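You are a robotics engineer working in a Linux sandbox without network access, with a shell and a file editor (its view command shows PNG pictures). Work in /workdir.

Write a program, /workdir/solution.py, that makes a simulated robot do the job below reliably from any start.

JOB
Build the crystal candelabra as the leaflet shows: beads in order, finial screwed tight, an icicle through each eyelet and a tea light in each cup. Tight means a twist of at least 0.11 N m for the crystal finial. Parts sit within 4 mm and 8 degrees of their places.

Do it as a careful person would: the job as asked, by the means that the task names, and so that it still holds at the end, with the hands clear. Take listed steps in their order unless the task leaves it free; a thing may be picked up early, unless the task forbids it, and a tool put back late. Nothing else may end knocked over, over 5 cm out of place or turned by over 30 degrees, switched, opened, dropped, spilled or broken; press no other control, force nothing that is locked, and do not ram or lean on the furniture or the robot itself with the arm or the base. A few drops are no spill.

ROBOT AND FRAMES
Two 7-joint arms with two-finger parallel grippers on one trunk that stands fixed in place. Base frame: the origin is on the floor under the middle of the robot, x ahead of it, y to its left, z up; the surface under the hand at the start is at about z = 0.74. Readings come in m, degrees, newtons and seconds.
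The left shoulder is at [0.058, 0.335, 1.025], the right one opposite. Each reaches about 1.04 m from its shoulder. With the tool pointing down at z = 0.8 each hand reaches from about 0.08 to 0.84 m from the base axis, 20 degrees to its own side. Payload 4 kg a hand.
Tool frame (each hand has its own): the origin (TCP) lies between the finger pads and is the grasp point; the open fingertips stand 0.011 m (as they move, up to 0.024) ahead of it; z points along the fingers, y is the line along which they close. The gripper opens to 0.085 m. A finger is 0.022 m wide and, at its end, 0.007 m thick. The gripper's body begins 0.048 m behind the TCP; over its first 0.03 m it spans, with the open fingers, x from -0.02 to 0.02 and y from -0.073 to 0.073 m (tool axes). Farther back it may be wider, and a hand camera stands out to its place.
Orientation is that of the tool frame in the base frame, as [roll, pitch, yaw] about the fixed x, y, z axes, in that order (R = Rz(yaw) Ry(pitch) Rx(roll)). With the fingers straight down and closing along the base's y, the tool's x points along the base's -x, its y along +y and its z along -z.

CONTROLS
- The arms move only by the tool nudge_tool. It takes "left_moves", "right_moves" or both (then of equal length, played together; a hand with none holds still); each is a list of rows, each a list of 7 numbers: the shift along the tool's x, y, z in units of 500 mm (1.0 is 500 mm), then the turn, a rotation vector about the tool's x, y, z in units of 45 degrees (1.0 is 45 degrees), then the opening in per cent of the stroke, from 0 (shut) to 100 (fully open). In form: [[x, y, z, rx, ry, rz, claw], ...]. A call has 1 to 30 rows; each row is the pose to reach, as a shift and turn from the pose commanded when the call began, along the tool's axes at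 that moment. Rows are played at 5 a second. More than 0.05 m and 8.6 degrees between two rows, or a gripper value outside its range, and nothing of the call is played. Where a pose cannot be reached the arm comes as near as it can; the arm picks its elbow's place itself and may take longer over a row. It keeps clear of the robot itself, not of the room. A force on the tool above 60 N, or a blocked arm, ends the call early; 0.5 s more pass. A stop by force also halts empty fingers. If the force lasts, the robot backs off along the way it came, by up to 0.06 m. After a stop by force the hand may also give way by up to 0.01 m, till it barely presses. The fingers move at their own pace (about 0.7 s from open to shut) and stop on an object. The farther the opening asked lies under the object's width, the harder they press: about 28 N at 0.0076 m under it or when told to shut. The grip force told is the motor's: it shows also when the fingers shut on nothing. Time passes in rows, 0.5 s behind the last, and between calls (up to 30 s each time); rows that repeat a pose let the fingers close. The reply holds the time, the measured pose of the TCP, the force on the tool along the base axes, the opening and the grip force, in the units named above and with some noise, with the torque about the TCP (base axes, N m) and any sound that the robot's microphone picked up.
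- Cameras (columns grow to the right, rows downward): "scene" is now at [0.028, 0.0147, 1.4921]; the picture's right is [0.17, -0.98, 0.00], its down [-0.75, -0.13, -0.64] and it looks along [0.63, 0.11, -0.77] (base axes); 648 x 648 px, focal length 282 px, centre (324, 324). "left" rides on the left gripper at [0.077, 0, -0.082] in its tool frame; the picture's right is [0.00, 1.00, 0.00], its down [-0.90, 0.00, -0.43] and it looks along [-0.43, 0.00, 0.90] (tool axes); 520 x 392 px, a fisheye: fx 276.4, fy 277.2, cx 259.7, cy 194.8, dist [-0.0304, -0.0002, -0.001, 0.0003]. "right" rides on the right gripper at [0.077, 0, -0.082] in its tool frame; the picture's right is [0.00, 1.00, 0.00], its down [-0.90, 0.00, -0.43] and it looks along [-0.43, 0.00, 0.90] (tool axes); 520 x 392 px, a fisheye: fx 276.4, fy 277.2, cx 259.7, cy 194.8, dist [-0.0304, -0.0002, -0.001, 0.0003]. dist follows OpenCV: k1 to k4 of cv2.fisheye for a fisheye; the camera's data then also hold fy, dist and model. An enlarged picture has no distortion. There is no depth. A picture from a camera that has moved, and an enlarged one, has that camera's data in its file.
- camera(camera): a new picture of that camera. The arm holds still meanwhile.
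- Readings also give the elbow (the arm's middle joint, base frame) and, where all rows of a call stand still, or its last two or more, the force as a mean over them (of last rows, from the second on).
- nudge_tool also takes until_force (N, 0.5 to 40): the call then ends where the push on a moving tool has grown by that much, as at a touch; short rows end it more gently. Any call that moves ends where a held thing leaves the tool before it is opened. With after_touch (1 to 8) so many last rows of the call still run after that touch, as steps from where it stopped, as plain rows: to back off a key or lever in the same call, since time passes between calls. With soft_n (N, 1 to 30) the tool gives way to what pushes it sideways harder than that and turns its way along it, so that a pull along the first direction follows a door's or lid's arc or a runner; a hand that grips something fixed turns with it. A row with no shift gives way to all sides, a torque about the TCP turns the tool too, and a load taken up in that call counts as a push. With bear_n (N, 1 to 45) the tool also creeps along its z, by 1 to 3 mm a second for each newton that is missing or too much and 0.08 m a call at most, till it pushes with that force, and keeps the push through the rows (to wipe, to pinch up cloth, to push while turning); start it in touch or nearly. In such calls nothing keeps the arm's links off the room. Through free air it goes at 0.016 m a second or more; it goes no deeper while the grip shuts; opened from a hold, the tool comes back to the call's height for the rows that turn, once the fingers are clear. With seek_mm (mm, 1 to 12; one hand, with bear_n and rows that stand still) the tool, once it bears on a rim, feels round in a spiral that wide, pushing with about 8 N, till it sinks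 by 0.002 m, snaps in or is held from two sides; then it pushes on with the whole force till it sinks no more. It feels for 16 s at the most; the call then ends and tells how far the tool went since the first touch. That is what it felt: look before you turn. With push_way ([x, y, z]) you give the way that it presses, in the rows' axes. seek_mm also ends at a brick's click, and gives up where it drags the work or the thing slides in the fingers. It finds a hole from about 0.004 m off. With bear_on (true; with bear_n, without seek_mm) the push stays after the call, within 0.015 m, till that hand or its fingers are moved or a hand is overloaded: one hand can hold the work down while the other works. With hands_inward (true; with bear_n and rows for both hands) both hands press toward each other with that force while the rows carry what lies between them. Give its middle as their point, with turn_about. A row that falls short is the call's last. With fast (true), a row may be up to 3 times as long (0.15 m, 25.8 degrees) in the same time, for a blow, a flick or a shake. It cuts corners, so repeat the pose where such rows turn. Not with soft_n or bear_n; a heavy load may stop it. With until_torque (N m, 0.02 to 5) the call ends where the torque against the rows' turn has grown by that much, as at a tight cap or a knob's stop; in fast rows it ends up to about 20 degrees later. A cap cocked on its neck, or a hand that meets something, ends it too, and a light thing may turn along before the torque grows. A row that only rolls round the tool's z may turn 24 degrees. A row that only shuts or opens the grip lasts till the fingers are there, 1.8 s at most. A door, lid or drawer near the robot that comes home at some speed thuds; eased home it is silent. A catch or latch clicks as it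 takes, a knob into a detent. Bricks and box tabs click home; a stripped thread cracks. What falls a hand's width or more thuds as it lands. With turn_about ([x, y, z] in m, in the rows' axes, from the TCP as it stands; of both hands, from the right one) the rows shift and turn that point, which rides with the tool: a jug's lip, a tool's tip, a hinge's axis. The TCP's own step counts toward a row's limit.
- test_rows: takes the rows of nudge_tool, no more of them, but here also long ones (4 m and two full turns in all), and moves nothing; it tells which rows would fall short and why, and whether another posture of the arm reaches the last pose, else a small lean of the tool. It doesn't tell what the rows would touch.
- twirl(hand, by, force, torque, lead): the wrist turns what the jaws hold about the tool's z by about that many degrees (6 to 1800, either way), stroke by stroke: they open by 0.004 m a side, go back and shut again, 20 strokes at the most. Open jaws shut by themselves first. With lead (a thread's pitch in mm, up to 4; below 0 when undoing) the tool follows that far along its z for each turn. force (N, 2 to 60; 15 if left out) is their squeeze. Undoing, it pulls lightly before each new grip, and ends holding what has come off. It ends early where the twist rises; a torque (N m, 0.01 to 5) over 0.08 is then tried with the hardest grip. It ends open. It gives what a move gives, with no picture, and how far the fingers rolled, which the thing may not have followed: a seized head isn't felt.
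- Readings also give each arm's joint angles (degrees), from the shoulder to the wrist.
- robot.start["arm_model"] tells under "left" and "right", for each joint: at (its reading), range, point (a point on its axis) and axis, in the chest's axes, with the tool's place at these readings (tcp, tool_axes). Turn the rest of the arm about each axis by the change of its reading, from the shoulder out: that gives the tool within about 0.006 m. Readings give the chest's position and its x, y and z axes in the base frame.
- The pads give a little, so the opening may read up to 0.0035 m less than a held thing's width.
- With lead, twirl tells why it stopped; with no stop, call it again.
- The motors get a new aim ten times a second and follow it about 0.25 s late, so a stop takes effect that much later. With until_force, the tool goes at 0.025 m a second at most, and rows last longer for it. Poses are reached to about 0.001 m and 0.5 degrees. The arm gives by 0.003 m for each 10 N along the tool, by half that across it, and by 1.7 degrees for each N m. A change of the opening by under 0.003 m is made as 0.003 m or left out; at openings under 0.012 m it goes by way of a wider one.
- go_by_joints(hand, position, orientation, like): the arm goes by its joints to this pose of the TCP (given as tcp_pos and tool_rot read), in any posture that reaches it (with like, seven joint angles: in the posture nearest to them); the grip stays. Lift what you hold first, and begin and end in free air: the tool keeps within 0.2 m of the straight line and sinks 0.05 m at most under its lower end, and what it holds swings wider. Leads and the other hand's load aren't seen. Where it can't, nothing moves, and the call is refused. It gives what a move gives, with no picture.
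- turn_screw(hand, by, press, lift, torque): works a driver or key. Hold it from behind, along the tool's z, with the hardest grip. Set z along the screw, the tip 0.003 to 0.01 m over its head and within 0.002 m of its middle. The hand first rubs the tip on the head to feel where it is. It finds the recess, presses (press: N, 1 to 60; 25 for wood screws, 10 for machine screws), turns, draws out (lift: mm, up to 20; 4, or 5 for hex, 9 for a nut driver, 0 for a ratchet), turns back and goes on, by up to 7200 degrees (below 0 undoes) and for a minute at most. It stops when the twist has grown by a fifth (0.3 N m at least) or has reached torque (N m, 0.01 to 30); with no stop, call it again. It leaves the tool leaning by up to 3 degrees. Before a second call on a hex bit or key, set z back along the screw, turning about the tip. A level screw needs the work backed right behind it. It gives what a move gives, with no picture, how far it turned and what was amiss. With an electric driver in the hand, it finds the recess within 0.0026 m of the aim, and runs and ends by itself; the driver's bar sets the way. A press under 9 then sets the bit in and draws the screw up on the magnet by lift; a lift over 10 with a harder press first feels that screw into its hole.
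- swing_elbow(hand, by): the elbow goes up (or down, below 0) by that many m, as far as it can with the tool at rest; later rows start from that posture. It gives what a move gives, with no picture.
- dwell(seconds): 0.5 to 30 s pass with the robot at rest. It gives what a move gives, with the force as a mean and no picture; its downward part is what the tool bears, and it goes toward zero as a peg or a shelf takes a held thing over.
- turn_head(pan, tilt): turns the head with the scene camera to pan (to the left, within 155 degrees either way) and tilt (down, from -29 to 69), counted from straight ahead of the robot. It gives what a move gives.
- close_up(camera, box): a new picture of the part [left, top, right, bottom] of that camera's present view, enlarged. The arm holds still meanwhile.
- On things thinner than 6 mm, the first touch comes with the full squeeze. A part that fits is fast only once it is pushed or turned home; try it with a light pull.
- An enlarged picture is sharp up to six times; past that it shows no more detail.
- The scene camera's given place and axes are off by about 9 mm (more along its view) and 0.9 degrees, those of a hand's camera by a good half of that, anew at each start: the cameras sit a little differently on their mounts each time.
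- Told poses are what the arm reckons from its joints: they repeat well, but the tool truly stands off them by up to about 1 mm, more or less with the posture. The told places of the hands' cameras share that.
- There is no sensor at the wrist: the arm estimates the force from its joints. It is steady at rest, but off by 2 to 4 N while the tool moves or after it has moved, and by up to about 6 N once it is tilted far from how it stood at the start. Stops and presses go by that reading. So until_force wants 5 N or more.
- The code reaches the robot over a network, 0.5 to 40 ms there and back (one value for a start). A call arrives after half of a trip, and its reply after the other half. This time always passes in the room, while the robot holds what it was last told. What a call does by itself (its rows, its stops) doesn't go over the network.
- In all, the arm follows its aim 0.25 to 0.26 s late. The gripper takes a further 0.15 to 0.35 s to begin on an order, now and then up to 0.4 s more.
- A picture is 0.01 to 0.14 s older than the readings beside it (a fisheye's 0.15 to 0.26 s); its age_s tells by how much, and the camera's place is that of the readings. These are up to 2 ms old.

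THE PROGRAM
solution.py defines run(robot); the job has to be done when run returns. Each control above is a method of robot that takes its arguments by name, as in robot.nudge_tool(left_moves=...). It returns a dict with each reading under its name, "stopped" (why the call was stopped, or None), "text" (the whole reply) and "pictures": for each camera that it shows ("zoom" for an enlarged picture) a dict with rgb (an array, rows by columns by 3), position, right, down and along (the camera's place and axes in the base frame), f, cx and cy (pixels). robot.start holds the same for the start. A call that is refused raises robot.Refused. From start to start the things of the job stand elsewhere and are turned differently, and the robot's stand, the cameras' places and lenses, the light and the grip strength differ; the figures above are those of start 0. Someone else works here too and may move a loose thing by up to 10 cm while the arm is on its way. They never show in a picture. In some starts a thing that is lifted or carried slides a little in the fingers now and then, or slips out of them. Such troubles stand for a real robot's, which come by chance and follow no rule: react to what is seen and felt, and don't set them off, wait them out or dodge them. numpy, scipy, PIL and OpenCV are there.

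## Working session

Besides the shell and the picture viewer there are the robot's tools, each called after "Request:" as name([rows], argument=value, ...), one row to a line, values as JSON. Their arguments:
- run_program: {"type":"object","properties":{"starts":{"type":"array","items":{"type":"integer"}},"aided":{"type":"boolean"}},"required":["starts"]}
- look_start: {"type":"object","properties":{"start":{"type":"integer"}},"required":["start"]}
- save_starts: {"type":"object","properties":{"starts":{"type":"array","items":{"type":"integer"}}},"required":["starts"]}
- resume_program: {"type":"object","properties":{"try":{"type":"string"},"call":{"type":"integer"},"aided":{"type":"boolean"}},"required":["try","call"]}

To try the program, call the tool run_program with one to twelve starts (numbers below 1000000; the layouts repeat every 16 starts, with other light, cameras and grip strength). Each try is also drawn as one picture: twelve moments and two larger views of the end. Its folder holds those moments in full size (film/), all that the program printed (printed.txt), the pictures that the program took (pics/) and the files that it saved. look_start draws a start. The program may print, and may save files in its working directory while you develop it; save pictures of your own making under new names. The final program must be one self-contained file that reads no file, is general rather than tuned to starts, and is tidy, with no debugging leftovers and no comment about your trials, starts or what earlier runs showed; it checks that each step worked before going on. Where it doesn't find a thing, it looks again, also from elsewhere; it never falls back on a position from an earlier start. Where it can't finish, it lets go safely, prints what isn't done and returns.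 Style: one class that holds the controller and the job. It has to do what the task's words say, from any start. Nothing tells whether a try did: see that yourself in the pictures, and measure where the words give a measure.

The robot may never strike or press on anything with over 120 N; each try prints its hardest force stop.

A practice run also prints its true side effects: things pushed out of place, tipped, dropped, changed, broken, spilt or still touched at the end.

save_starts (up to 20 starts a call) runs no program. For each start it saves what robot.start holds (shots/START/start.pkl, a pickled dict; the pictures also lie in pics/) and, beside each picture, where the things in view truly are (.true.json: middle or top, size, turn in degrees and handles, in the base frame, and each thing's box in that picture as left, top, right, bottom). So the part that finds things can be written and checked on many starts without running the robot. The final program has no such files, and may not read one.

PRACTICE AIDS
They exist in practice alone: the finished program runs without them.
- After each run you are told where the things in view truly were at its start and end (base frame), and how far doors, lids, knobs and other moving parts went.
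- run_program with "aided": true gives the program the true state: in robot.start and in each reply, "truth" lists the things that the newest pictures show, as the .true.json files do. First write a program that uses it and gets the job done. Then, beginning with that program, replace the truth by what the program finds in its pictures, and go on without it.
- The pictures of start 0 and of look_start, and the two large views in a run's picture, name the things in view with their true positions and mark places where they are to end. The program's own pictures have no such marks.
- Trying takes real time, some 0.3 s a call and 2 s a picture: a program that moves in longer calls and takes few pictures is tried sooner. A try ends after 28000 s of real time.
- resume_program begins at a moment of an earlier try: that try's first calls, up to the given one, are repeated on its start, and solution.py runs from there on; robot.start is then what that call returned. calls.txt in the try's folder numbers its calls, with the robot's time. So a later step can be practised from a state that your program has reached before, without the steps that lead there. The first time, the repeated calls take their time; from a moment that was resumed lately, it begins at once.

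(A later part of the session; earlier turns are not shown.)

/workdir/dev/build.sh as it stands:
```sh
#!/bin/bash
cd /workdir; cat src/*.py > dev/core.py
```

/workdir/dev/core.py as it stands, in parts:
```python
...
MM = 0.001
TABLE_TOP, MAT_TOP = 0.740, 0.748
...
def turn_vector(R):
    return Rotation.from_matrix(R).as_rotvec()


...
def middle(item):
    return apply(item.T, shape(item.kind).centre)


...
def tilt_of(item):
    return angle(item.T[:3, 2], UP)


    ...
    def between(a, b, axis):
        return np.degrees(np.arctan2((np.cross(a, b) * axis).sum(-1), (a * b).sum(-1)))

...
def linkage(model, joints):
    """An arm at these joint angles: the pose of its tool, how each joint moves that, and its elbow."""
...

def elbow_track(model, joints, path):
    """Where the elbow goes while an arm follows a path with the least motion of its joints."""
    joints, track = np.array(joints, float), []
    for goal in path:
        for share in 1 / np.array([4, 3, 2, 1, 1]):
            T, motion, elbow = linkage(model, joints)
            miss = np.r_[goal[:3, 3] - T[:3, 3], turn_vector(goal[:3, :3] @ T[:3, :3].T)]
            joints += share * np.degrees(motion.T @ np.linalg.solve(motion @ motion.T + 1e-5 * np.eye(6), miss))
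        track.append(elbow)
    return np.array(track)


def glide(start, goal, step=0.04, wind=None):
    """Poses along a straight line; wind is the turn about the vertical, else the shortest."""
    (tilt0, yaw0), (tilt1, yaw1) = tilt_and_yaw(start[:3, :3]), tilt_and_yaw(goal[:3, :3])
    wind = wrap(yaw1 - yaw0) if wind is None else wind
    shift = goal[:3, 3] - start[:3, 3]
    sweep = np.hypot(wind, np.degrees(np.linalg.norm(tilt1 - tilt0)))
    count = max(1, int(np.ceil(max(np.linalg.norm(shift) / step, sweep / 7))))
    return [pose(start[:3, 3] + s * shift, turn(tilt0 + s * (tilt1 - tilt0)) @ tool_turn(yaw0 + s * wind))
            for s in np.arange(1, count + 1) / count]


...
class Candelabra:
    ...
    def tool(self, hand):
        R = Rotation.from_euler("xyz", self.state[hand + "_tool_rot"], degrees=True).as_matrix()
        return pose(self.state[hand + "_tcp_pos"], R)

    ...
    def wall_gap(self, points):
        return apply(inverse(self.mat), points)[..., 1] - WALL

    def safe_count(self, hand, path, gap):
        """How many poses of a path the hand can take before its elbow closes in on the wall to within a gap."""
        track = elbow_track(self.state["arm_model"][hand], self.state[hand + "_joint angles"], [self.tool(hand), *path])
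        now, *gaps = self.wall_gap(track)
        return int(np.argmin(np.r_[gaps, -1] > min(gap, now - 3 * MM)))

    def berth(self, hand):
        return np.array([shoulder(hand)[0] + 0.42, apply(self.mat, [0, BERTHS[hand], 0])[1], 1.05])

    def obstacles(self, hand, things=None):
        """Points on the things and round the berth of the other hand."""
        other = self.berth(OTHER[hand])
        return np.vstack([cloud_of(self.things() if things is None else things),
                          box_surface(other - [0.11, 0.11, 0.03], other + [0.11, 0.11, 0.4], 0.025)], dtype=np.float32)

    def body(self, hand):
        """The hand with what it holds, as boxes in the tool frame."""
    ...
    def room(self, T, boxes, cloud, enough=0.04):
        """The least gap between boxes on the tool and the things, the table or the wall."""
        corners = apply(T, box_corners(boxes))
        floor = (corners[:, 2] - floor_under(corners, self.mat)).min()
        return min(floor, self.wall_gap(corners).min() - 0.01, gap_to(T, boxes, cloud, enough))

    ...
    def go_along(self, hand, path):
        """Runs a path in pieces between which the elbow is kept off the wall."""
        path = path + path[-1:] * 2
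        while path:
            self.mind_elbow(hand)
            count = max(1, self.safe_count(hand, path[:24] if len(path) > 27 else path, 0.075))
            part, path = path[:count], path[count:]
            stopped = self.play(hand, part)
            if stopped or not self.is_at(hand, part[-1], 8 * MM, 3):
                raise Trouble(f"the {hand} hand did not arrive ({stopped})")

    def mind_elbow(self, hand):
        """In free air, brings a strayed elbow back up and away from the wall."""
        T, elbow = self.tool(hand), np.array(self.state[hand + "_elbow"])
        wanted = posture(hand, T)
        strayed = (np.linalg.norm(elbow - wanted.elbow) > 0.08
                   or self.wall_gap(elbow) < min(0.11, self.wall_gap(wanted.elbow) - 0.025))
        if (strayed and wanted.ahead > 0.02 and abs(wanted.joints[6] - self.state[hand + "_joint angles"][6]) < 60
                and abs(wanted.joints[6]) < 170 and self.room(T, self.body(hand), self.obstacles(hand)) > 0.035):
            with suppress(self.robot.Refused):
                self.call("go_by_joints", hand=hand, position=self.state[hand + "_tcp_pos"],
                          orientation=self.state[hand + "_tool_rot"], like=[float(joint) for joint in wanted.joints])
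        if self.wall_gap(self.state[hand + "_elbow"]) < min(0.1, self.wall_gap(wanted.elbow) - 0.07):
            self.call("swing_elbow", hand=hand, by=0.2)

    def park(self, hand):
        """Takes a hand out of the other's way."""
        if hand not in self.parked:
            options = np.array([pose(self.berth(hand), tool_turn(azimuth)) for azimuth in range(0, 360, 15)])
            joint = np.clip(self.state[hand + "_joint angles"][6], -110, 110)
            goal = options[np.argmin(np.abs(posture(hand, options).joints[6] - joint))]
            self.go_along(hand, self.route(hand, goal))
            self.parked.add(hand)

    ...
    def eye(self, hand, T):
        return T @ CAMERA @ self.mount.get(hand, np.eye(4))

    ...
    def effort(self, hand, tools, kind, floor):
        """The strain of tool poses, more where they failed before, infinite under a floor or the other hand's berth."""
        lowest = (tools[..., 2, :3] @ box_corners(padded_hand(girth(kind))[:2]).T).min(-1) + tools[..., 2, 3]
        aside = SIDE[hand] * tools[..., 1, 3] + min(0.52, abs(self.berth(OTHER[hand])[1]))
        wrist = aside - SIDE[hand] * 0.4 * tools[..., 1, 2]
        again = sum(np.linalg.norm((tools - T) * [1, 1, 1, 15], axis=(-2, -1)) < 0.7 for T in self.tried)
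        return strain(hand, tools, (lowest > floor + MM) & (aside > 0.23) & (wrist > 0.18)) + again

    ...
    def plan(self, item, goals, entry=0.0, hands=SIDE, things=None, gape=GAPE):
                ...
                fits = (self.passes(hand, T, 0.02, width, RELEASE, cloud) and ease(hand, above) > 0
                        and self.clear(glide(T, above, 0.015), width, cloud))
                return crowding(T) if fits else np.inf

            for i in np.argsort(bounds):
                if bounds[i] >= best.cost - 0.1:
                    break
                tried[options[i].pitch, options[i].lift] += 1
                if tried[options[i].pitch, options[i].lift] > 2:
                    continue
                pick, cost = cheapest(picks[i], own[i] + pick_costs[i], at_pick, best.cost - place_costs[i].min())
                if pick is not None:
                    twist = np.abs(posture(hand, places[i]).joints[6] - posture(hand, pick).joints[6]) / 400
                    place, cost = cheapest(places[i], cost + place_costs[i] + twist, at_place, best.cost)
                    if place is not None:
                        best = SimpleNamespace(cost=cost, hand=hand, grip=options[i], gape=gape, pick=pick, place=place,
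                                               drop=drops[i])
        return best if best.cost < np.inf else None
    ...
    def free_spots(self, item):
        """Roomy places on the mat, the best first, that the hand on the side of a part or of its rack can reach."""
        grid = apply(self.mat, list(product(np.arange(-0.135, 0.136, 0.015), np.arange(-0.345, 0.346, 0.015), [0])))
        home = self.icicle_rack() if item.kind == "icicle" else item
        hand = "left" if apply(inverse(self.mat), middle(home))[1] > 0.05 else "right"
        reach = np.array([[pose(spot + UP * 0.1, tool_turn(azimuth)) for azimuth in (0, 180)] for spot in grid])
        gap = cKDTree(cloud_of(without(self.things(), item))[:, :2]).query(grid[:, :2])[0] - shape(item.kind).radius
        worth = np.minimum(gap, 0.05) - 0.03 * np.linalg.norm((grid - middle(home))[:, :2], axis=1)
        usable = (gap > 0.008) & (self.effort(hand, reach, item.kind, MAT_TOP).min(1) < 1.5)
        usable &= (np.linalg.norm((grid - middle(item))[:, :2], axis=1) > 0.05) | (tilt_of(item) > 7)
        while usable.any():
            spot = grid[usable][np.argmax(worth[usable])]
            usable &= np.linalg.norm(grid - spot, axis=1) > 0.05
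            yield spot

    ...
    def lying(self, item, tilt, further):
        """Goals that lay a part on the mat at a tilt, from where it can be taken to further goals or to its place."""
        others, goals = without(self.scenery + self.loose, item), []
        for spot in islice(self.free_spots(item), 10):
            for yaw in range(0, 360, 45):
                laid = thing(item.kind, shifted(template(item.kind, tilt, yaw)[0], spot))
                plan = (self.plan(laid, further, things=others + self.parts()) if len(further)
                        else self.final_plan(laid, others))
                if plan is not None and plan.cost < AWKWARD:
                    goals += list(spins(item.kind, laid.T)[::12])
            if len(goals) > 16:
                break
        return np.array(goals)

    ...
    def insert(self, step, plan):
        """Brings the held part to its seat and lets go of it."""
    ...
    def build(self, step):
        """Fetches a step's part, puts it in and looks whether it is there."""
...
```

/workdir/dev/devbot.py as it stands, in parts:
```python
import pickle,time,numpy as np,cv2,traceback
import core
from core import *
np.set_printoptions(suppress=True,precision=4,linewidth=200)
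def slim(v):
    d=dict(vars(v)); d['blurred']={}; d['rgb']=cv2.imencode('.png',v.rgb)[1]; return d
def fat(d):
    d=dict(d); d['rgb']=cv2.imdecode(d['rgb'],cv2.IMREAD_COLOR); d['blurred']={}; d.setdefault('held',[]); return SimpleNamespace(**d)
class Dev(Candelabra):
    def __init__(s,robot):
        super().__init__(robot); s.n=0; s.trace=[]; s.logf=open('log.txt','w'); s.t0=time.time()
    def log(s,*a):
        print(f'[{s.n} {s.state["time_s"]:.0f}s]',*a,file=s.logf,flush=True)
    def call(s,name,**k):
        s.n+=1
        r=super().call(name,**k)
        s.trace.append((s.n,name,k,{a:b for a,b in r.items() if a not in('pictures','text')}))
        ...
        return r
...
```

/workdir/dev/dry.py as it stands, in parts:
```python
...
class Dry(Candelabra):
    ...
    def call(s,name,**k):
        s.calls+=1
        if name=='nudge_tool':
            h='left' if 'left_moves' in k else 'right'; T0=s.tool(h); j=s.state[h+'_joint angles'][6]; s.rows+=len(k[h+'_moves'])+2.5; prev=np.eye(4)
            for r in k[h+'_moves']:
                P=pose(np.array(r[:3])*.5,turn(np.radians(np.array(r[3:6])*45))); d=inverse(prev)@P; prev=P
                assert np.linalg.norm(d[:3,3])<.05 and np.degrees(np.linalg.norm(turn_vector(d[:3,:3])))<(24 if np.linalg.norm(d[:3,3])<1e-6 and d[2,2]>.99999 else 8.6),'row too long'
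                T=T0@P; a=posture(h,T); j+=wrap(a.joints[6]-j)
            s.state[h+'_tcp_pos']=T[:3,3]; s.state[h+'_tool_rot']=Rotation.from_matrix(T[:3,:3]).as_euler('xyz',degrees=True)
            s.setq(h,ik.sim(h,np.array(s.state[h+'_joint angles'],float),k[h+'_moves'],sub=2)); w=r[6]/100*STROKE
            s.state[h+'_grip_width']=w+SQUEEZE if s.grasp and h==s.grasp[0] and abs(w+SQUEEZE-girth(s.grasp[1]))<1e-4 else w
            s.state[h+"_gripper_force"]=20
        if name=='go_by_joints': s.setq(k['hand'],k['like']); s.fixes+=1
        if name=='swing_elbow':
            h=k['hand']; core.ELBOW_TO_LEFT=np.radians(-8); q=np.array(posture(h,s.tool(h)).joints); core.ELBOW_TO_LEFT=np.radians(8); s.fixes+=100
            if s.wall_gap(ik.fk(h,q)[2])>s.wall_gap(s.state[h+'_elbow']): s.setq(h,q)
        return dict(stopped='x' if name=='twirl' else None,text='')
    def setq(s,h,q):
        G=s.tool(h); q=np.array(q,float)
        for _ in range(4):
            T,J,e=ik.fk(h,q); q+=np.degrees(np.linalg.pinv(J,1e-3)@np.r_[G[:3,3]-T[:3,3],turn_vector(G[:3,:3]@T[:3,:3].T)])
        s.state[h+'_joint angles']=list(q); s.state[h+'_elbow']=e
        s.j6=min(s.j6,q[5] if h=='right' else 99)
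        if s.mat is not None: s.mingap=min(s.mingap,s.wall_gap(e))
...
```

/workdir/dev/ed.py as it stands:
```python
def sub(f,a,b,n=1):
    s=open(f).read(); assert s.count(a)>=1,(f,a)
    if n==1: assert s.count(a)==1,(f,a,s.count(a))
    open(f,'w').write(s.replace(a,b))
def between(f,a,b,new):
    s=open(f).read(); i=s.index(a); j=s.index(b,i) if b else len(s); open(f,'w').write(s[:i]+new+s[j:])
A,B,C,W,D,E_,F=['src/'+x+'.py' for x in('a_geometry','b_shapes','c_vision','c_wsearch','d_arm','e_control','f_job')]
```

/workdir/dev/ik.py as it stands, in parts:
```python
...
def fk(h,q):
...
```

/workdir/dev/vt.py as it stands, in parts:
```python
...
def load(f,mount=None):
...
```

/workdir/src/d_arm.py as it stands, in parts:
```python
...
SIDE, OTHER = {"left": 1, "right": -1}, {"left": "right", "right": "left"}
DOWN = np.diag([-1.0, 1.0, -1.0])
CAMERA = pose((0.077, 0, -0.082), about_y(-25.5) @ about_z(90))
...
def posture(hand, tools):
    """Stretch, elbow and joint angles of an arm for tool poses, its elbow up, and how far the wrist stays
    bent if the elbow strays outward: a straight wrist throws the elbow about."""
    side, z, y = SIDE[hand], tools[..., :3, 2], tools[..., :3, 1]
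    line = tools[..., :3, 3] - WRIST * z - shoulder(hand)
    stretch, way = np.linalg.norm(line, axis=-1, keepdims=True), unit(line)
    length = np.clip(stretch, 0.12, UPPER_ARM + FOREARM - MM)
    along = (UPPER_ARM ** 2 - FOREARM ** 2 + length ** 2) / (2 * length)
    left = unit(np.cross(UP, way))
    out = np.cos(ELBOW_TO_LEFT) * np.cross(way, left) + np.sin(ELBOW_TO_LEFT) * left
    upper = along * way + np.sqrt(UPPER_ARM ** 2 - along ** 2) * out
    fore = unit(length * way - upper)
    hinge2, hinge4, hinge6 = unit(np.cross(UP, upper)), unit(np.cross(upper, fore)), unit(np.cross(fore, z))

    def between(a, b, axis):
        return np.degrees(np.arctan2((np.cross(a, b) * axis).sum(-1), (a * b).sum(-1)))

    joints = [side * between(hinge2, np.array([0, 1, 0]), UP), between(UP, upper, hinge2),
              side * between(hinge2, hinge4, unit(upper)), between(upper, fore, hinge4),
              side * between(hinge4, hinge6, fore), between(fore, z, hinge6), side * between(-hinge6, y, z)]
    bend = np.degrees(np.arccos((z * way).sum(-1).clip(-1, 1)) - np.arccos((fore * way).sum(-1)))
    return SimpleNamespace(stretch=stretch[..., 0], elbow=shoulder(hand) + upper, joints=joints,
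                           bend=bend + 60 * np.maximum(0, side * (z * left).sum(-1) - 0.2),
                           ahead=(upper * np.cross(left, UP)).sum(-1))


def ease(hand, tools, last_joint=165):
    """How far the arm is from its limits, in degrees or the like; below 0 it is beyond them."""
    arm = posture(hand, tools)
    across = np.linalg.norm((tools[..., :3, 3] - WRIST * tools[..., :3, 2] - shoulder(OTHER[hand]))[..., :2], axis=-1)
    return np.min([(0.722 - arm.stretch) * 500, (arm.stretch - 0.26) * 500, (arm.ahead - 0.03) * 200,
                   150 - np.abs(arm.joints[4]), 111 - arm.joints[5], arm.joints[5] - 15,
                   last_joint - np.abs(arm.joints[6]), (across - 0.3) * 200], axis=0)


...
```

```bash
cd /workdir && cat > /tmp/j6.py <<'E'
import sys; sys.path.insert(0,'/workdir/dev')
from dry import *
core.print=lambda *a:None
class D(Dry):
    def call(s,name,**k):
        r=super().call(name,**k)
        if s.verbose and ('right_moves' in k or k.get('hand')=='right'):
            T=s.tool('right'); a=posture('right',T); q=np.array(s.state['right_joint angles'])
            print(name[:6],len(k.get('right_moves',[])),[f.name for f in traceback.extract_stack()[-6:-2]][-3:],T[:3,3].round(2),T[:3,2].round(2),'q',q[4:].round(),'nom',np.round(a.joints[4:]),f'bend {a.bend:.0f} off {np.linalg.norm(a.elbow-s.state["right_elbow"]):.2f} gap {s.wall_gap(s.state["right_elbow"]):.2f}')
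        return r
n=int(sys.argv[1]); c=D(n); c.out=[]; c.verbose=False
c.park('right'); c.park('left')
for st in STEPS[:8]:
    c.verbose=st.number==8
    c.build(st)
print(c.out)
E
python /tmp/j6.py 10 | tail -32 | cut -c1-200
```

```text
nudge_ 15 ['look_twice', 'travel', 'go_along'] [ 0.64 -0.13  0.86] [ 0.02 -0.01 -1.  ] q [-39.  74. -21.] nom [ -8.  66. -40.] bend 66 off 0.10 gap 0.30
go_by_ 0 ['look_twice', 'travel', 'go_along'] [ 0.64 -0.13  0.86] [ 0.02 -0.01 -1.  ] q [ -8.  66. -40.] nom [ -8.  66. -40.] bend 66 off 0.00 gap 0.21
nudge_ 5 ['look_twice', 'travel', 'go_along'] [ 0.62 -0.18  0.86] [ 0.02 -0.01 -1.  ] q [ -7.  61. -35.] nom [ -8.  61. -35.] bend 61 off 0.01 gap 0.18
nudge_ 4 ['take', 'travel', 'go_along'] [ 0.62 -0.18  0.86] [ 0.02 -0.01 -1.  ] q [ -7.  61. -35.] nom [ -8.  61. -35.] bend 61 off 0.01 gap 0.18
nudge_ 6 ['take', 'take', 'move'] [ 0.62 -0.18  0.8 ] [ 0.02 -0.01 -1.  ] q [ -8.  54. -35.] nom [ -9.  54. -34.] bend 54 off 0.01 gap 0.18
nudge_ 8 ['take', 'take', 'move'] [ 0.62 -0.18  0.78] [ 0.02 -0.01 -1.  ] q [ -8.  51. -34.] nom [ -9.  52. -34.] bend 51 off 0.01 gap 0.18
nudge_ 3 ['take', 'take', 'set_opening'] [ 0.62 -0.18  0.78] [ 0.02 -0.01 -1.  ] q [ -8.  51. -34.] nom [ -9.  52. -34.] bend 51 off 0.01 gap 0.18
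nudge_ 7 ['take', 'take', 'lift'] [ 0.62 -0.18  0.86] [ 0.02 -0.01 -1.  ] q [ -7.  61. -35.] nom [ -8.  61. -35.] bend 61 off 0.01 gap 0.18
nudge_ 26 ['set_down', 'travel', 'go_along'] [ 0.65 -0.14  0.86] [-0.01  0.01 -1.  ] q [ 23.  71. 104.] nom [ -9.  69. 123.] bend 68 off 0.10 gap 0.09
go_by_ 0 ['line_up', 'travel', 'go_along'] [ 0.65 -0.14  0.86] [-0.01  0.01 -1.  ] q [ -9.  69. 123.] nom [ -9.  69. 123.] bend 68 off 0.00 gap 0.19
nudge_ 5 ['line_up', 'travel', 'go_along'] [ 0.64 -0.14  0.8 ] [-0.01  0.01 -1.  ] q [-10.  61. 124.] nom [-10.  61. 124.] bend 61 off 0.01 gap 0.19
nudge_ 3 ['move_to', 'set_down', 'lower'] [ 0.64 -0.14  0.8 ] [-0.01  0.01 -1.  ] q [-10.  61. 124.] nom [-10.  61. 124.] bend 60 off 0.01 gap 0.19
nudge_ 11 ['move_to', 'set_down', 'lower'] [ 0.64 -0.14  0.78] [-0.01  0.01 -1.  ] q [-10.  59. 124.] nom [-10.  59. 124.] bend 58 off 0.01 gap 0.19
nudge_ 3 ['set_down', 'let_go', 'set_opening'] [ 0.64 -0.14  0.78] [-0.01  0.01 -1.  ] q [-10.  59. 124.] nom [-10.  59. 124.] bend 58 off 0.01 gap 0.19
nudge_ 7 ['set_down', 'let_go', 'withdraw'] [ 0.65 -0.14  0.86] [-0.01  0.01 -1.  ] q [ -9.  69. 123.] nom [ -9.  69. 123.] bend 68 off 0.00 gap 0.19
nudge_ 10 ['look_twice', 'travel', 'go_along'] [ 0.64 -0.14  0.87] [ 0.49 -0.49 -0.72] q [18. 42. 87.] nom [47. 52. 66.] bend 71 off 0.09 gap 0.40
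go_by_ 0 ['look_twice', 'travel', 'go_along'] [ 0.64 -0.14  0.87] [ 0.49 -0.49 -0.72] q [47. 52. 66.] nom [47. 52. 66.] bend 71 off 0.01 gap 0.31
nudge_ 5 ['look_twice', 'travel', 'go_along'] [ 0.61 -0.11  0.84] [ 0.49 -0.49 -0.72] q [47. 53. 60.] nom [47. 54. 60.] bend 72 off 0.00 gap 0.34
nudge_ 4 ['take', 'travel', 'go_along'] [ 0.61 -0.11  0.84] [ 0.49 -0.49 -0.72] q [47. 53. 60.] nom [47. 54. 60.] bend 72 off 0.00 gap 0.34
nudge_ 6 ['take', 'take', 'move'] [ 0.64 -0.14  0.8 ] [ 0.49 -0.49 -0.72] q [49. 47. 59.] nom [51. 49. 57.] bend 66 off 0.00 gap 0.33
nudge_ 8 ['take', 'take', 'move'] [ 0.64 -0.14  0.78] [ 0.49 -0.49 -0.72] q [50. 45. 57.] nom [53. 47. 55.] bend 64 off 0.01 gap 0.34
nudge_ 3 ['take', 'take', 'set_opening'] [ 0.64 -0.14  0.78] [ 0.49 -0.49 -0.72] q [50. 45. 57.] nom [53. 47. 55.] bend 64 off 0.01 gap 0.34
nudge_ 6 ['take', 'take', 'lift'] [ 0.61 -0.11  0.84] [ 0.49 -0.49 -0.72] q [47. 53. 60.] nom [47. 54. 60.] bend 72 off 0.00 gap 0.34
nudge_ 27 ['set_down', 'travel', 'go_along'] [0.37 0.23 0.85] [ 0.18  0.68 -0.71] q [-10. -13.  38.] nom [-125.   26.  137.] bend -12 off 0.15 gap 0.25
nudge_ 5 ['line_up', 'travel', 'go_along'] [0.38 0.27 0.81] [ 0.18  0.68 -0.71] q [-11. -13.  39.] nom [-128.   25.  139.] bend -13 off 0.15 gap 0.29
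nudge_ 3 ['move_to', 'set_down', 'lower'] [0.38 0.27 0.8 ] [ 0.18  0.68 -0.71] q [-10. -14.  39.] nom [-129.   25.  140.] bend -13 off 0.15 gap 0.29
nudge_ 11 ['move_to', 'set_down', 'lower'] [0.38 0.27 0.78] [ 0.18  0.68 -0.71] q [ -9. -16.  40.] nom [-133.   26.  143.] bend -15 off 0.15 gap 0.29
nudge_ 3 ['set_down', 'let_go', 'set_opening'] [0.38 0.27 0.78] [ 0.18  0.68 -0.71] q [ -9. -16.  40.] nom [-133.   26.  143.] bend -15 off 0.15 gap 0.29
nudge_ 7 ['set_down', 'let_go', 'withdraw'] [0.37 0.23 0.85] [ 0.18  0.68 -0.71] q [-10. -13.  38.] nom [-125.   26.  137.] bend -12 off 0.15 gap 0.25
nudge_ 16 ['take', 'park', 'go_along'] [ 0.48 -0.14  1.05] [ 0. -0. -1.] q [ 3. 79. 33.] nom [-7. 80. 42.] bend 79 off 0.05 gap 0.16
['foot:r-45(45,45) 5.7', 'bead:r24(24,24)d10 2.9', 'spacer:l0d52 3.5', 'ball:r12(12,12)d31 2.3', 'spacer:l0d4 1.7', 'crown:l0 1.2', 'bead:r12(12,12) 1.7', '>finial@89:r90(1,1) 2.4', '>finial@89:r45(44
```

```bash
cd /workdir && python /tmp/j6.py 3 | sed -n 17,48p | cut -c1-200
```

```text
go_by_ 0 ['look_twice', 'travel', 'go_along'] [ 0.6  -0.25  0.84] [ 0.52 -0.52 -0.68] q [  69.   41. -136.] nom [  69.   41. -136.] bend 50 off 0.00 gap 0.30
nudge_ 5 ['look_twice', 'travel', 'go_along'] [ 0.64 -0.2   0.86] [ 0.52 -0.52 -0.68] q [  60.   49. -124.] nom [  57.   48. -123.] bend 63 off 0.02 gap 0.30
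nudge_ 5 ['take', 'travel', 'go_along'] [ 0.66 -0.22  0.84] [ 0.52 -0.52 -0.68] q [  62.   46. -126.] nom [  60.   45. -125.] bend 59 off 0.01 gap 0.31
nudge_ 5 ['take', 'take', 'move'] [ 0.69 -0.25  0.8 ] [ 0.52 -0.52 -0.68] q [  65.   40. -127.] nom [  65.   41. -128.] bend 53 off 0.00 gap 0.30
nudge_ 8 ['take', 'take', 'move'] [ 0.69 -0.25  0.78] [ 0.52 -0.52 -0.68] q [  66.   39. -130.] nom [  67.   41. -130.] bend 52 off 0.00 gap 0.31
nudge_ 3 ['take', 'take', 'set_opening'] [ 0.69 -0.25  0.78] [ 0.52 -0.52 -0.68] q [  66.   39. -130.] nom [  67.   41. -130.] bend 52 off 0.00 gap 0.31
nudge_ 7 ['take', 'take', 'lift'] [ 0.66 -0.22  0.84] [ 0.52 -0.52 -0.68] q [  62.   46. -126.] nom [  60.   45. -125.] bend 59 off 0.01 gap 0.31
nudge_ 15 ['set_down', 'travel', 'go_along'] [ 0.65 -0.22  0.84] [ 0.  0. -1.] q [ 32.  68. -26.] nom [-9. 63. -2.] bend 63 off 0.13 gap 0.08
swing_ 0 ['set_down', 'travel', 'go_along'] [ 0.65 -0.22  0.84] [ 0.  0. -1.] q [  9.  63. -12.] nom [-9. 63. -2.] bend 63 off 0.06 gap 0.14
nudge_ 15 ['set_down', 'travel', 'go_along'] [ 0.65 -0.22  0.85] [ 0.  0. -1.] q [30. 67. 79.] nom [ -9.  63. 103.] bend 62 off 0.13 gap 0.08
swing_ 0 ['set_down', 'travel', 'go_along'] [ 0.65 -0.22  0.85] [ 0.  0. -1.] q [ 9. 63. 92.] nom [ -9.  63. 103.] bend 62 off 0.06 gap 0.14
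nudge_ 17 ['set_down', 'travel', 'go_along'] [ 0.64 -0.23  0.85] [ 0.61 -0.35 -0.71] q [64. 17. 59.] nom [79. 30. 49.] bend 33 off 0.07 gap 0.34
nudge_ 5 ['line_up', 'travel', 'go_along'] [ 0.68 -0.25  0.81] [ 0.61 -0.35 -0.71] q [67. 10. 56.] nom [87. 28. 44.] bend 27 off 0.09 gap 0.36
nudge_ 3 ['move_to', 'set_down', 'lower'] [ 0.68 -0.25  0.8 ] [ 0.61 -0.35 -0.71] q [67.  9. 55.] nom [88. 28. 42.] bend 27 off 0.10 gap 0.37
nudge_ 11 ['move_to', 'set_down', 'lower'] [ 0.68 -0.25  0.78] [ 0.61 -0.35 -0.71] q [67.  6. 52.] nom [92. 28. 39.] bend 26 off 0.11 gap 0.38
nudge_ 3 ['set_down', 'let_go', 'set_opening'] [ 0.68 -0.25  0.78] [ 0.61 -0.35 -0.71] q [67.  6. 52.] nom [92. 28. 39.] bend 26 off 0.11 gap 0.38
nudge_ 6 ['set_down', 'let_go', 'withdraw'] [ 0.64 -0.23  0.85] [ 0.61 -0.35 -0.71] q [64. 17. 59.] nom [80. 30. 49.] bend 33 off 0.07 gap 0.34
nudge_ 12 ['look_twice', 'travel', 'go_along'] [ 0.7  -0.31  0.87] [-0. -0. -1.] q [ 12.  72. 107.] nom [ -8.  72. 118.] bend 72 off 0.06 gap 0.09
go_by_ 0 ['look_twice', 'travel', 'go_along'] [ 0.7  -0.31  0.87] [-0. -0. -1.] q [ -8.  72. 118.] nom [ -8.  72. 118.] bend 72 off 0.00 gap 0.14
nudge_ 5 ['look_twice', 'travel', 'go_along'] [ 0.7  -0.26  0.87] [-0. -0. -1.] q [ -8.  73. 113.] nom [ -8.  73. 113.] bend 72 off 0.00 gap 0.17
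nudge_ 4 ['take', 'travel', 'go_along'] [ 0.7  -0.26  0.87] [-0. -0. -1.] q [ -8.  73. 113.] nom [ -8.  73. 113.] bend 72 off 0.00 gap 0.17
nudge_ 6 ['take', 'take', 'move'] [ 0.7  -0.26  0.81] [-0. -0. -1.] q [ -9.  65. 114.] nom [ -9.  65. 113.] bend 65 off 0.00 gap 0.18
nudge_ 8 ['take', 'take', 'move'] [ 0.7  -0.26  0.79] [-0. -0. -1.] q [ -9.  63. 114.] nom [ -9.  63. 113.] bend 63 off 0.00 gap 0.18
nudge_ 3 ['take', 'take', 'set_opening'] [ 0.7  -0.26  0.79] [-0. -0. -1.] q [ -9.  63. 114.] nom [ -9.  63. 113.] bend 63 off 0.00 gap 0.18
nudge_ 7 ['take', 'take', 'lift'] [ 0.7  -0.26  0.87] [-0. -0. -1.] q [ -8.  73. 113.] nom [ -8.  73. 113.] bend 72 off 0.00 gap 0.17
nudge_ 11 ['look_twice', 'travel', 'go_along'] [ 0.65 -0.05  1.01] [ 0.  0. -1.] q [ -4. 100. 124.] nom [ -7. 100. 124.] bend 100 off 0.01 gap 0.26
nudge_ 5 ['look_twice', 'travel', 'go_along'] [ 0.64 -0.02  0.98] [ 0.  0. -1.] q [ -4.  94. 120.] nom [ -7.  95. 121.] bend 95 off 0.01 gap 0.28
nudge_ 4 ['line_up', 'travel', 'go_along'] [0.64 0.   0.98] [ 0.  0. -1.] q [ -4.  95. 119.] nom [ -7.  96. 120.] bend 96 off 0.01 gap 0.29
nudge_ 3 ['build', 'insert', 'lower'] [0.64 0.   0.97] [ 0.  0. -1.] q [ -4.  95. 119.] nom [ -7.  96. 120.] bend 96 off 0.01 gap 0.29
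nudge_ 12 ['build', 'insert', 'lower'] [0.64 0.   0.96] [ 0.  0. -1.] q [ -4.  92. 119.] nom [ -8.  92. 120.] bend 92 off 0.01 gap 0.29
nudge_ 3 ['insert', 'let_go', 'set_opening'] [0.64 0.   0.96] [ 0.  0. -1.] q [ -4.  92. 119.] nom [ -8.  92. 120.] bend 92 off 0.01 gap 0.29
nudge_ 6 ['insert', 'let_go', 'withdraw'] [0.64 0.   1.04] [ 0.09  0.05 -0.99] q [ -4.  93. 119.] nom [ -7.  94. 120.] bend 93 off 0.01 gap 0.28
```

```bash
cd /workdir && cp /tmp/src_bendhard/* src/ && python - <<'E'
import sys; sys.path.insert(0,'dev')
from ed import *
sub(D,"bend=bend + 100 * np.maximum(0, side * (z * left).sum(-1) - 0.1),","bend=bend + 60 * np.maximum(0, side * (z * left).sum(-1) - 0.2),")
sub(D,"""    return np.min([(0.722""","""    bend = arm.bend - 10 if hand == BY_WALL else arm.joints[5]
    return np.min([(0.722""")
sub(D,"arm.joints[5] - 15, arm.bend - 10,","arm.joints[5] - 15, bend,")
sub(D,"""DOWN = np.diag""","""BY_WALL = "right"
DOWN = np.diag""")
sub(F,'''"""Roomy places on the mat, the best first, that the hand on the side of a part or of its rack can reach."""''','''"""Roomy places on the mat, first those that the hand on the side of a part or of its rack can reach."""''')
sub(F,"""        usable = (gap > 0.008) & (self.effort(hand, reach, item.kind, MAT_TOP).min(1) < 1.5)
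        usable &= (np.linalg.norm((grid - middle(item))[:, :2], axis=1) > 0.05) | (tilt_of(item) > 7)
""","""        worth += self.effort(hand, reach, item.kind, MAT_TOP).min(1) < 1.5
        usable = (gap > 0.008) & ((np.linalg.norm((grid - middle(item))[:, :2], axis=1) > 0.05) | (tilt_of(item) > 7))
""")
sub(F,"""        for spot in islice(self.free_spots(item), 10):
""","""        for count, spot in enumerate(self.free_spots(item), 1):
""")
sub(F,"""            if len(goals) > 16:
""","""            if len(goals) > (16 if count < 10 else 4):
""")
sub(F,"""                if tried[options[i].pitch, options[i].lift] > 2:
""","""                if tried[options[i].pitch, options[i].lift] > 2 and (len(hands) > 1 or best.cost < np.inf):
""")
E
bash dev/build.sh
cat > /tmp/short.py <<'E'
import sys,re
for l in sys.stdin:
    m=re.match(r'(.*? n\d+) (.*)',l)
    if not m: print(l.rstrip()[:200]); continue
    print(m[1], ' | '.join(x for x in m[2].split(' | ') if '>' in x or 'finial' in x or 'PULL' in x or 'TROUBLE' in x or 'NONE' in x))
E
(time python dev/dry.py 10 3 0 1 4 > /tmp/dryA.txt) 2>&1 | grep real & (N=12 timeout 500 python dev/dryfin.py 10 14 > /tmp/finB.txt); wait
python /tmp/short.py < /tmp/dryA.txt; cat /tmp/finB.txt
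```

```text
real	3m19.512s
10 cpu 44 robot 907s calls 462 gap 0.077 fixes 8 j40 n22 >finial@89:r90(1,1) 3.2 | >finial@89:l45(44,45) 4.8 | finial:l0 1.1
3 cpu 38 robot 953s calls 492 gap 0.076 fixes 209 j6 n24 >foot:r0 2.1 | >finial@92:r-90(2,2) 2.1 | >finial@92:r-45(47,45) 6.0 | finial:r0 2.0 | >light@19:l-24(5,24) 2.5
0 cpu 41 robot 932s calls 476 gap 0.084 fixes 8 j41 n23 >spacer:l12(12,12) 4.2 | >finial@89:r90(1,1) 3.0 | >finial@89:r45(44,45) 4.1 | finial:r0 1.6
1 cpu 36 robot 898s calls 452 gap 0.179 fixes 7 j23 n21 >finial@91:r-45(49,45) 8.5 | finial:r0 1.0
4 cpu 40 robot 939s calls 479 gap 0.105 fixes 7 j36 n23 >foot:r24(24,24) 3.8 | >finial@87:r75(12,12) 2.3 | >finial@87:r-45(42,45) 4.8 | finial:r0 1.3
10 4 g187 f2 j55 | 3 g536 f0 j76 | 3 g121 f1 j-6 | 3 g77 f3 j51 | 3 g258 f0 j59 | 3 g275 f1 j65 | 3 g83 f2 j53 | 3 g165 f0 j58 | 3 g78 f2 j48 | 2 g78 f2 j-1 | 2 g99 f2 j52 | 3 g78 f2 j48
14 3 g175 f2 j45 | 3 g96 f2 j27 | 3 g112 f1 j19 | 3 g92 f2 j19 | 3 g76 f3 j35 | 3 g100 f2 j47 | 3 g108 f1 j38 | 3 g114 f1 j30 | 3 g82 f2 j19 | 2 g64 f602 j54 | 2 g79 f3 j56 | 3 g117 f1 j19
```

```bash
cd /workdir && cat > /tmp/sw.py <<'E'
import pickle,glob,numpy as np
low=[]
for f in sorted(glob.glob('/workdir/runs/0[12]*/trace.pkl')):
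    try: tr=pickle.load(open(f,'rb'))
    except Exception as e: continue
    prev=None; m={'left':99,'right':99}
    for n,name,k,r in tr:
        if name=='swing_elbow':
            h=k['hand']; print(f.split('/')[-2],n,h,np.round(prev[h+'_elbow'],2),np.round(r[h+'_elbow'],2),np.round(prev[h+'_joint angles'][4:]),np.round(r[h+'_joint angles'][4:]),np.round(np.subtract(r[h+'_tcp_pos'],prev[h+'_tcp_pos'])*1e3,1))
        if 'right_elbow' in r:
            prev=r
            for h in m: m[h]=min(m[h],r[h+'_joint angles'][5])
    if min(m.values())<12: low.append((f.split('/')[-2],m))
print(*low,sep='\n')
E
python /tmp/sw.py | tail -40
```

```text
Traceback (most recent call last):
  File "/tmp/sw.py", line 9, in <module>
    h=k['hand']; print(f.split('/')[-2],n,h,np.round(prev[h+'_elbow'],2),np.round(r[h+'_elbow'],2),np.round(prev[h+'_joint angles'][4:]),np.round(r[h+'_joint angles'][4:]),np.round(np.subtract(r[h+'_tcp_pos'],prev[h+'_tcp_pos'])*1e3,1))
                                                     ~~~~^^^^^^^^^^^^
TypeError: 'NoneType' object is not subscriptable
```

```bash
cd /workdir && sed -i "s/if name=='swing_elbow':/if name=='swing_elbow' and prev:/" /tmp/sw.py && python /tmp/sw.py | tail -50
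```

```text
010_start11 5 right [ 0.24 -0.37  1.4 ] [ 0.23 -0.35  1.41] [17. 78. 58.] [12. 77. 62.] [ 0.1 -0.3 -0.1]
019_start12 4 right [ 0.25 -0.4   1.39] [ 0.23 -0.36  1.41] [ 24.  78. 144.] [ 14.  75. 153.] [-0.1  0.1  0. ]
021_start21 323 right [ 0.29 -0.53  1.31] [ 0.31 -0.49  1.33] [-55.  24. -63.] [-68.  32. -54.] [ 0.1 -0.1  0.1]
021_start21 330 right [ 0.31 -0.48  1.33] [ 0.32 -0.44  1.33] [-67.  33. -55.] [-75.  41. -51.] [0.3 0.7 0. ]
021_start24 353 right [ 0.33 -0.44  1.33] [ 0.33 -0.41  1.33] [-80.  20. 129.] [-84.  25. 131.] [-0.1  0.1 -0.1]
022_start33 502 right [ 0.35 -0.52  1.27] [ 0.36 -0.46  1.29] [-20.  59. -78.] [-38.  64. -66.] [-0.5  0.7  0.2]
028_start2003 137 right [ 0.32 -0.42  1.34] [ 0.29 -0.36  1.38] [-51. -14. -87.] [  22.   -9. -162.] [ 0.2 -0.1  0.2]
028_start2003 144 right [ 0.29 -0.37  1.37] [ 0.28 -0.36  1.38] [  11.   -8. -150.] [  31.   -9. -171.] [ 0.4  0.2 -0.5]
028_start2009 146 right [ 0.35 -0.5   1.27] [ 0.36 -0.48  1.27] [-12.  84. -72.] [-19.  85. -68.] [-0.1  0.4 -0.2]
028_start2009 149 right [ 0.31 -0.47  1.34] [ 0.32 -0.43  1.34] [ -9.  78. -34.] [-19.  80. -27.] [ 0.3  0.8 -0.2]
028_start2010 958 right [ 0.26 -0.36  1.39] [ 0.26 -0.34  1.4 ] [-19.   1.  11.] [-77.   5.  68.] [-0.5  0.4  0.1]
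028_start2010 1177 right [ 0.29 -0.4   1.37] [ 0.28 -0.35  1.38] [-28.  -8.  23.] [ 35.  -8. -43.] [-0.6 -0.2 -0.4]
028_start2010 1182 right [ 0.31 -0.39  1.36] [ 0.31 -0.34  1.36] [ 54. -20. -38.] [ 61. -26. -49.] [-0.8  1.   0.2]
028_start2010 1191 right [ 0.28 -0.36  1.38] [ 0.28 -0.36  1.38] [ 61. -24. -70.] [ 61. -24. -70.] [0.2 0.  0.3]
028_start2010 1193 right [ 0.28 -0.37  1.38] [ 0.27 -0.33  1.39] [ 58. -21. -90.] [ 65. -27. -98.] [ 0.2 -0.1  0.2]
028_start2010 1195 right [ 0.27 -0.34  1.39] [ 0.27 -0.34  1.39] [  63.  -23. -119.] [  63.  -23. -119.] [ 0.1 -0.1 -0.1]
028_start2010 1197 right [ 0.27 -0.35  1.39] [ 0.26 -0.32  1.39] [  62.  -19. -141.] [  67.  -24. -148.] [-0.2  0.  -0.1]
028_start2010 1200 right [ 0.3  -0.35  1.37] [ 0.29 -0.34  1.37] [  42.  -14. -167.] [  49.  -16. -175.] [0.5 0.5 0.4]
028_start2010 1202 right [ 0.33 -0.33  1.35] [ 0.33 -0.31  1.35] [  36.  -20. -166.] [  40.  -22. -172.] [ 0.  -0.1  0.1]
028_start2010 1209 right [ 0.34 -0.35  1.34] [ 0.33 -0.34  1.35] [  21.   -9. -154.] [  33.  -10. -167.] [-0.1 -0.1  0. ]
028_start2010 1211 right [ 0.27 -0.39  1.38] [ 0.23 -0.33  1.41] [  17.   26. -147.] [ -18.   26. -115.] [-0.4  0.2 -0.3]
('018_start12', {'left': 67.0, 'right': 6.1})
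('018_start7', {'left': 51.8, 'right': -2.0})
('021_start26', {'left': 2.1, 'right': 31.9})
('023_start55', {'left': -9.5, 'right': 16.2})
('028_start2003', {'left': 11.0, 'right': -18.2})
('028_start2010', {'left': 14.4, 'right': -37.9})
('028_start2013', {'left': 6.4, 'right': 30.4})
```

```bash
cd /workdir && python - <<'E'
import sys; sys.path.insert(0,'dev')
from ed import *
between(D,"def elbow_track(","def glide(",'''def arm_track(model, joints, path):
    """The elbow's places and the wrist's bends while an arm follows a path with the least motion of its joints."""
    joints, track = np.array(joints, float), []
    for goal in path:
        for share in 1 / np.array([4, 3, 2, 1, 1]):
            T, motion, elbow = linkage(model, joints)
            miss = np.r_[goal[:3, 3] - T[:3, 3], turn_vector(goal[:3, :3] @ T[:3, :3].T)]
            joints += share * np.degrees(motion.T @ np.linalg.solve(motion @ motion.T + 1e-5 * np.eye(6), miss))
        track.append((elbow, joints[5]))
    return map(np.array, zip(*track))


''')
between(E_,"    def safe_count(","    def berth(",'''    def safe_count(self, hand, path, gap, bend=-np.inf):
        """How many poses of a path the hand can take before its elbow nears the wall or its wrist straightens."""
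        joints = self.state[hand + "_joint angles"]
        elbows, bends = arm_track(self.state["arm_model"][hand], joints, [self.tool(hand), *path])
        gaps = self.wall_gap(elbows)
        safe = (gaps > min(gap, gaps[0] - 3 * MM)) & (bends > min(bend, bends[0] - 1))
        return int(np.argmin([*safe[1:], False]))

''')
sub(E_,"else path, 0.075))","else path, 0.075, 12))")
between(E_,"    def mind_elbow(","    def park(",'''    def mind_elbow(self, hand):
        """Brings a strayed elbow back up, away from the wall and to where the wrist is bent."""
        T, elbow, joints = self.tool(hand), hand + "_elbow", hand + "_joint angles"
        wanted = posture(hand, T)
        gap, bend = self.wall_gap(wanted.elbow), min(22, wanted.joints[5] - 6)
        strayed = (np.linalg.norm(self.state[elbow] - wanted.elbow) > 0.08 or self.state[joints][5] < bend
                   or self.wall_gap(self.state[elbow]) < min(0.11, gap - 0.025))
        if (strayed and wanted.ahead > 0.02 and abs(wanted.joints[6] - self.state[joints][6]) < 60
                and abs(wanted.joints[6]) < 170 and self.room(T, self.body(hand), self.obstacles(hand)) > 0.035):
            with suppress(self.robot.Refused):
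                self.call("go_by_joints", hand=hand, position=self.state[hand + "_tcp_pos"],
                          orientation=self.state[hand + "_tool_rot"], like=[float(joint) for joint in wanted.joints])
        if self.wall_gap(self.state[elbow]) < min(0.1, gap - 0.07) or 0 < self.state[joints][5] < bend:
            self.call("swing_elbow", hand=hand, by=0.2)

''')
sub('dev/dry.py',"""            if s.wall_gap(ik.fk(h,q)[2])>s.wall_gap(s.state[h+'_elbow']): s.setq(h,q)
""","""            if s.wall_gap(ik.fk(h,q)[2])>s.wall_gap(s.state[h+'_elbow']): s.setq(h,q)
            elif s.wall_gap(posture(h,s.tool(h)).elbow)<s.wall_gap(s.state[h+'_elbow']): s.setq(h,posture(h,s.tool(h)).joints)
""")
sub('dev/dry.py',"s.j6=min(s.j6,q[5] if h=='right' else 99)","s.j6=min(s.j6,q[5])")
E
bash dev/build.sh; grep -n elbow_track dev/*.py /tmp/*.py | grep -v core.py
(python dev/dry.py 0 1 2 3 4 5 6 7 > /tmp/dryA.txt) & (python dev/dry.py 8 9 10 11 12 13 14 15 > /tmp/dryB.txt); wait
cat /tmp/dryA.txt /tmp/dryB.txt | python /tmp/short.py
```

```text
/tmp/e4.py:14:def elbow_track(model, joints, path):
/tmp/e4.py:41:        track = elbow_track(self.state["arm_model"][hand], self.state[hand + "_joint angles"], [self.tool(hand), *path])
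/tmp/w3.py:10:            g=gap(elbow_track(MODEL['right'],p['right_joint angles'],path))
0 cpu 40 robot 932s calls 476 gap 0.084 fixes 8 j24 n23 >spacer:l12(12,12) 4.2 | >finial@89:r90(1,1) 3.0 | >finial@89:r45(44,45) 4.1 | finial:r0 1.6
1 cpu 35 robot 898s calls 452 gap 0.179 fixes 7 j23 n21 >finial@91:r-45(49,45) 8.5 | finial:r0 1.0
2 cpu 38 robot 872s calls 448 gap 0.146 fixes 7 j26 n21 >finial@89:r-45(44,45) 5.0 | finial:r0 1.1
3 cpu 37 robot 953s calls 494 gap 0.076 fixes 210 j17 n24 >foot:r0 2.1 | >finial@92:r-90(2,2) 2.1 | >finial@92:r-45(47,45) 6.0 | finial:r0 2.0 | >light@19:l-24(5,24) 2.5
4 cpu 39 robot 939s calls 479 gap 0.105 fixes 7 j20 n23 >foot:r24(24,24) 3.8 | >finial@87:r75(12,12) 2.3 | >finial@87:r-45(42,45) 4.8 | finial:r0 1.3
5 cpu 31 robot 876s calls 443 gap 0.140 fixes 5 j30 n21 >finial@87:r45(42,45) 5.6 | finial:r0 2.0
6 cpu 33 robot 856s calls 442 gap 0.089 fixes 104 j26 n21 >finial@88:r-45(45,45) 7.8 | finial:r0 1.1
7 cpu 39 robot 873s calls 454 gap 0.082 fixes 6 j10 n22 >finial@89:r-105(16,16) 2.4 | >finial@89:r-45(46,45) 6.4 | finial:r0 0.9
8 cpu 42 robot 937s calls 472 gap 0.109 fixes 6 j-3 n23 >bead@87:r-45(47,45) 8.1 | >finial@88:r75(13,13) 2.2 | >finial@88:r45(43,45) 5.3 | finial:r0 1.8
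9 cpu 34 robot 891s calls 456 gap 0.088 fixes 4 j36 n22 >foot:r12(12,12) 2.9 | >finial@88:r45(43,45) 4.3 | finial:r0 0.9
10 cpu 40 robot 907s calls 462 gap 0.077 fixes 8 j28 n22 >finial@89:r90(1,1) 3.2 | >finial@89:l45(44,45) 4.8 | finial:l0 1.1
11 cpu 43 robot 926s calls 469 gap 0.073 fixes 208 j19 n22 >finial@92:r45(47,45) 5.2 | finial:r0 1.0 | >cup@67:r-60(15,11) 3.2
12 cpu 33 robot 873s calls 446 gap 0.096 fixes 7 j30 n21 >finial@87:r45(44,45) 7.6 | finial:r0 1.1
13 cpu 34 robot 884s calls 456 gap 0.075 fixes 104 j19 n22 >finial@92:r75(17,17) 2.2 | >finial@92:r45(49,45) 7.3 | finial:r0 1.1
14 cpu 35 robot 906s calls 463 gap 0.106 fixes 10 j22 n22 >finial@89:r75(14,14) 2.3 | >finial@89:r-45(44,45) 4.3 | finial:r0 1.0
15 cpu 37 robot 936s calls 473 gap 0.096 fixes 5 j31 n23 >finial@89:r90(1,1) 2.2 | >finial@89:r90(1,1) 2.1 | >finial@89:r-45(44,45) 4.4 | finial:r0 1.0
```

```bash
cd /workdir && cat > /tmp/j6.py <<'E'
import sys; sys.path.insert(0,'/workdir/dev')
from dry import *
core.print=lambda *a:None
L=[]
class D(Dry):
    def call(s,name,**k):
        r=super().call(name,**k); h=k.get('hand') or ('right' if 'right_moves' in k else 'left')
        T=s.tool(h); a=posture(h,T); q=np.array(s.state[h+'_joint angles'])
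        L.append((q[5],' '.join(map(str,(h[0],name[:6],len(k.get(h+'_moves',[])),[f.name for f in traceback.extract_stack()[-6:-2]][-3:],T[:3,3].round(2),T[:3,2].round(2),'q',q[4:].round(),'nom',np.round(a.joints[4:]),f'bend {a.bend:.0f} off {np.linalg.norm(a.elbow-s.state[h+"_elbow"]):.2f} gap {s.wall_gap(s.state[h+"_elbow"]):.2f}')))))
        return r
n=int(sys.argv[1]); c=D(n); c.out=[]
c.park('right'); c.park('left')
for st in STEPS:
    c.build(st)
for i,(q,t) in enumerate(L):
    if min(x[0] for x in L[max(0,i-1):i+3])<12: print(i,t)
E
python /tmp/j6.py 8 | head -30 | cut -c1-200 & python /tmp/j6.py 7 > /tmp/o7.txt; wait; head -20 /tmp/o7.txt | cut -c1-200
```

```text
366 l nudge_ 5 ['look_twice', 'travel', 'go_along'] [0.35 0.2  0.86] [ 0.25  0.03 -0.97] q [46. 24. 95.] nom [46. 25. 94.] bend 17 off 0.00 gap 0.82
367 l nudge_ 4 ['take', 'travel', 'go_along'] [0.35 0.2  0.86] [ 0.25  0.03 -0.97] q [46. 24. 95.] nom [46. 25. 94.] bend 17 off 0.00 gap 0.82
368 l nudge_ 6 ['take', 'take', 'move'] [0.36 0.2  0.8 ] [ 0.25  0.03 -0.97] q [75. 11. 67.] nom [80. 18. 62.] bend 3 off 0.03 gap 0.75
369 l nudge_ 8 ['take', 'take', 'move'] [0.36 0.2  0.78] [ 0.25  0.03 -0.97] q [102.  10.  40.] nom [96. 17. 46.] bend -2 off 0.04 gap 0.73
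370 l nudge_ 3 ['take', 'take', 'set_opening'] [0.36 0.2  0.78] [ 0.25  0.03 -0.97] q [102.  10.  40.] nom [96. 17. 46.] bend -2 off 0.04 gap 0.73
371 l nudge_ 7 ['take', 'take', 'lift'] [0.35 0.2  0.86] [ 0.25  0.03 -0.97] q [45. 24. 96.] nom [46. 25. 94.] bend 17 off 0.00 gap 0.82
349 l nudge_ 5 ['look_twice', 'travel', 'go_along'] [0.34 0.14 0.86] [ 0.33 -0.05 -0.94] q [ 57.  18. -91.] nom [ 62.  22. -97.] bend 10 off 0.02 gap 0.77
350 l nudge_ 4 ['take', 'travel', 'go_along'] [0.34 0.14 0.86] [ 0.33 -0.05 -0.94] q [ 57.  18. -91.] nom [ 62.  22. -97.] bend 10 off 0.02 gap 0.77
351 l nudge_ 6 ['take', 'take', 'move'] [0.36 0.13 0.8 ] [ 0.33 -0.05 -0.94] q [ 108.   10. -140.] nom [  99.   19. -132.] bend -3 off 0.04 gap 0.71
352 l nudge_ 8 ['take', 'take', 'move'] [0.36 0.13 0.78] [ 0.33 -0.05 -0.94] q [ 118.   17. -151.] nom [ 112.   20. -145.] bend -8 off 0.02 gap 0.72
```

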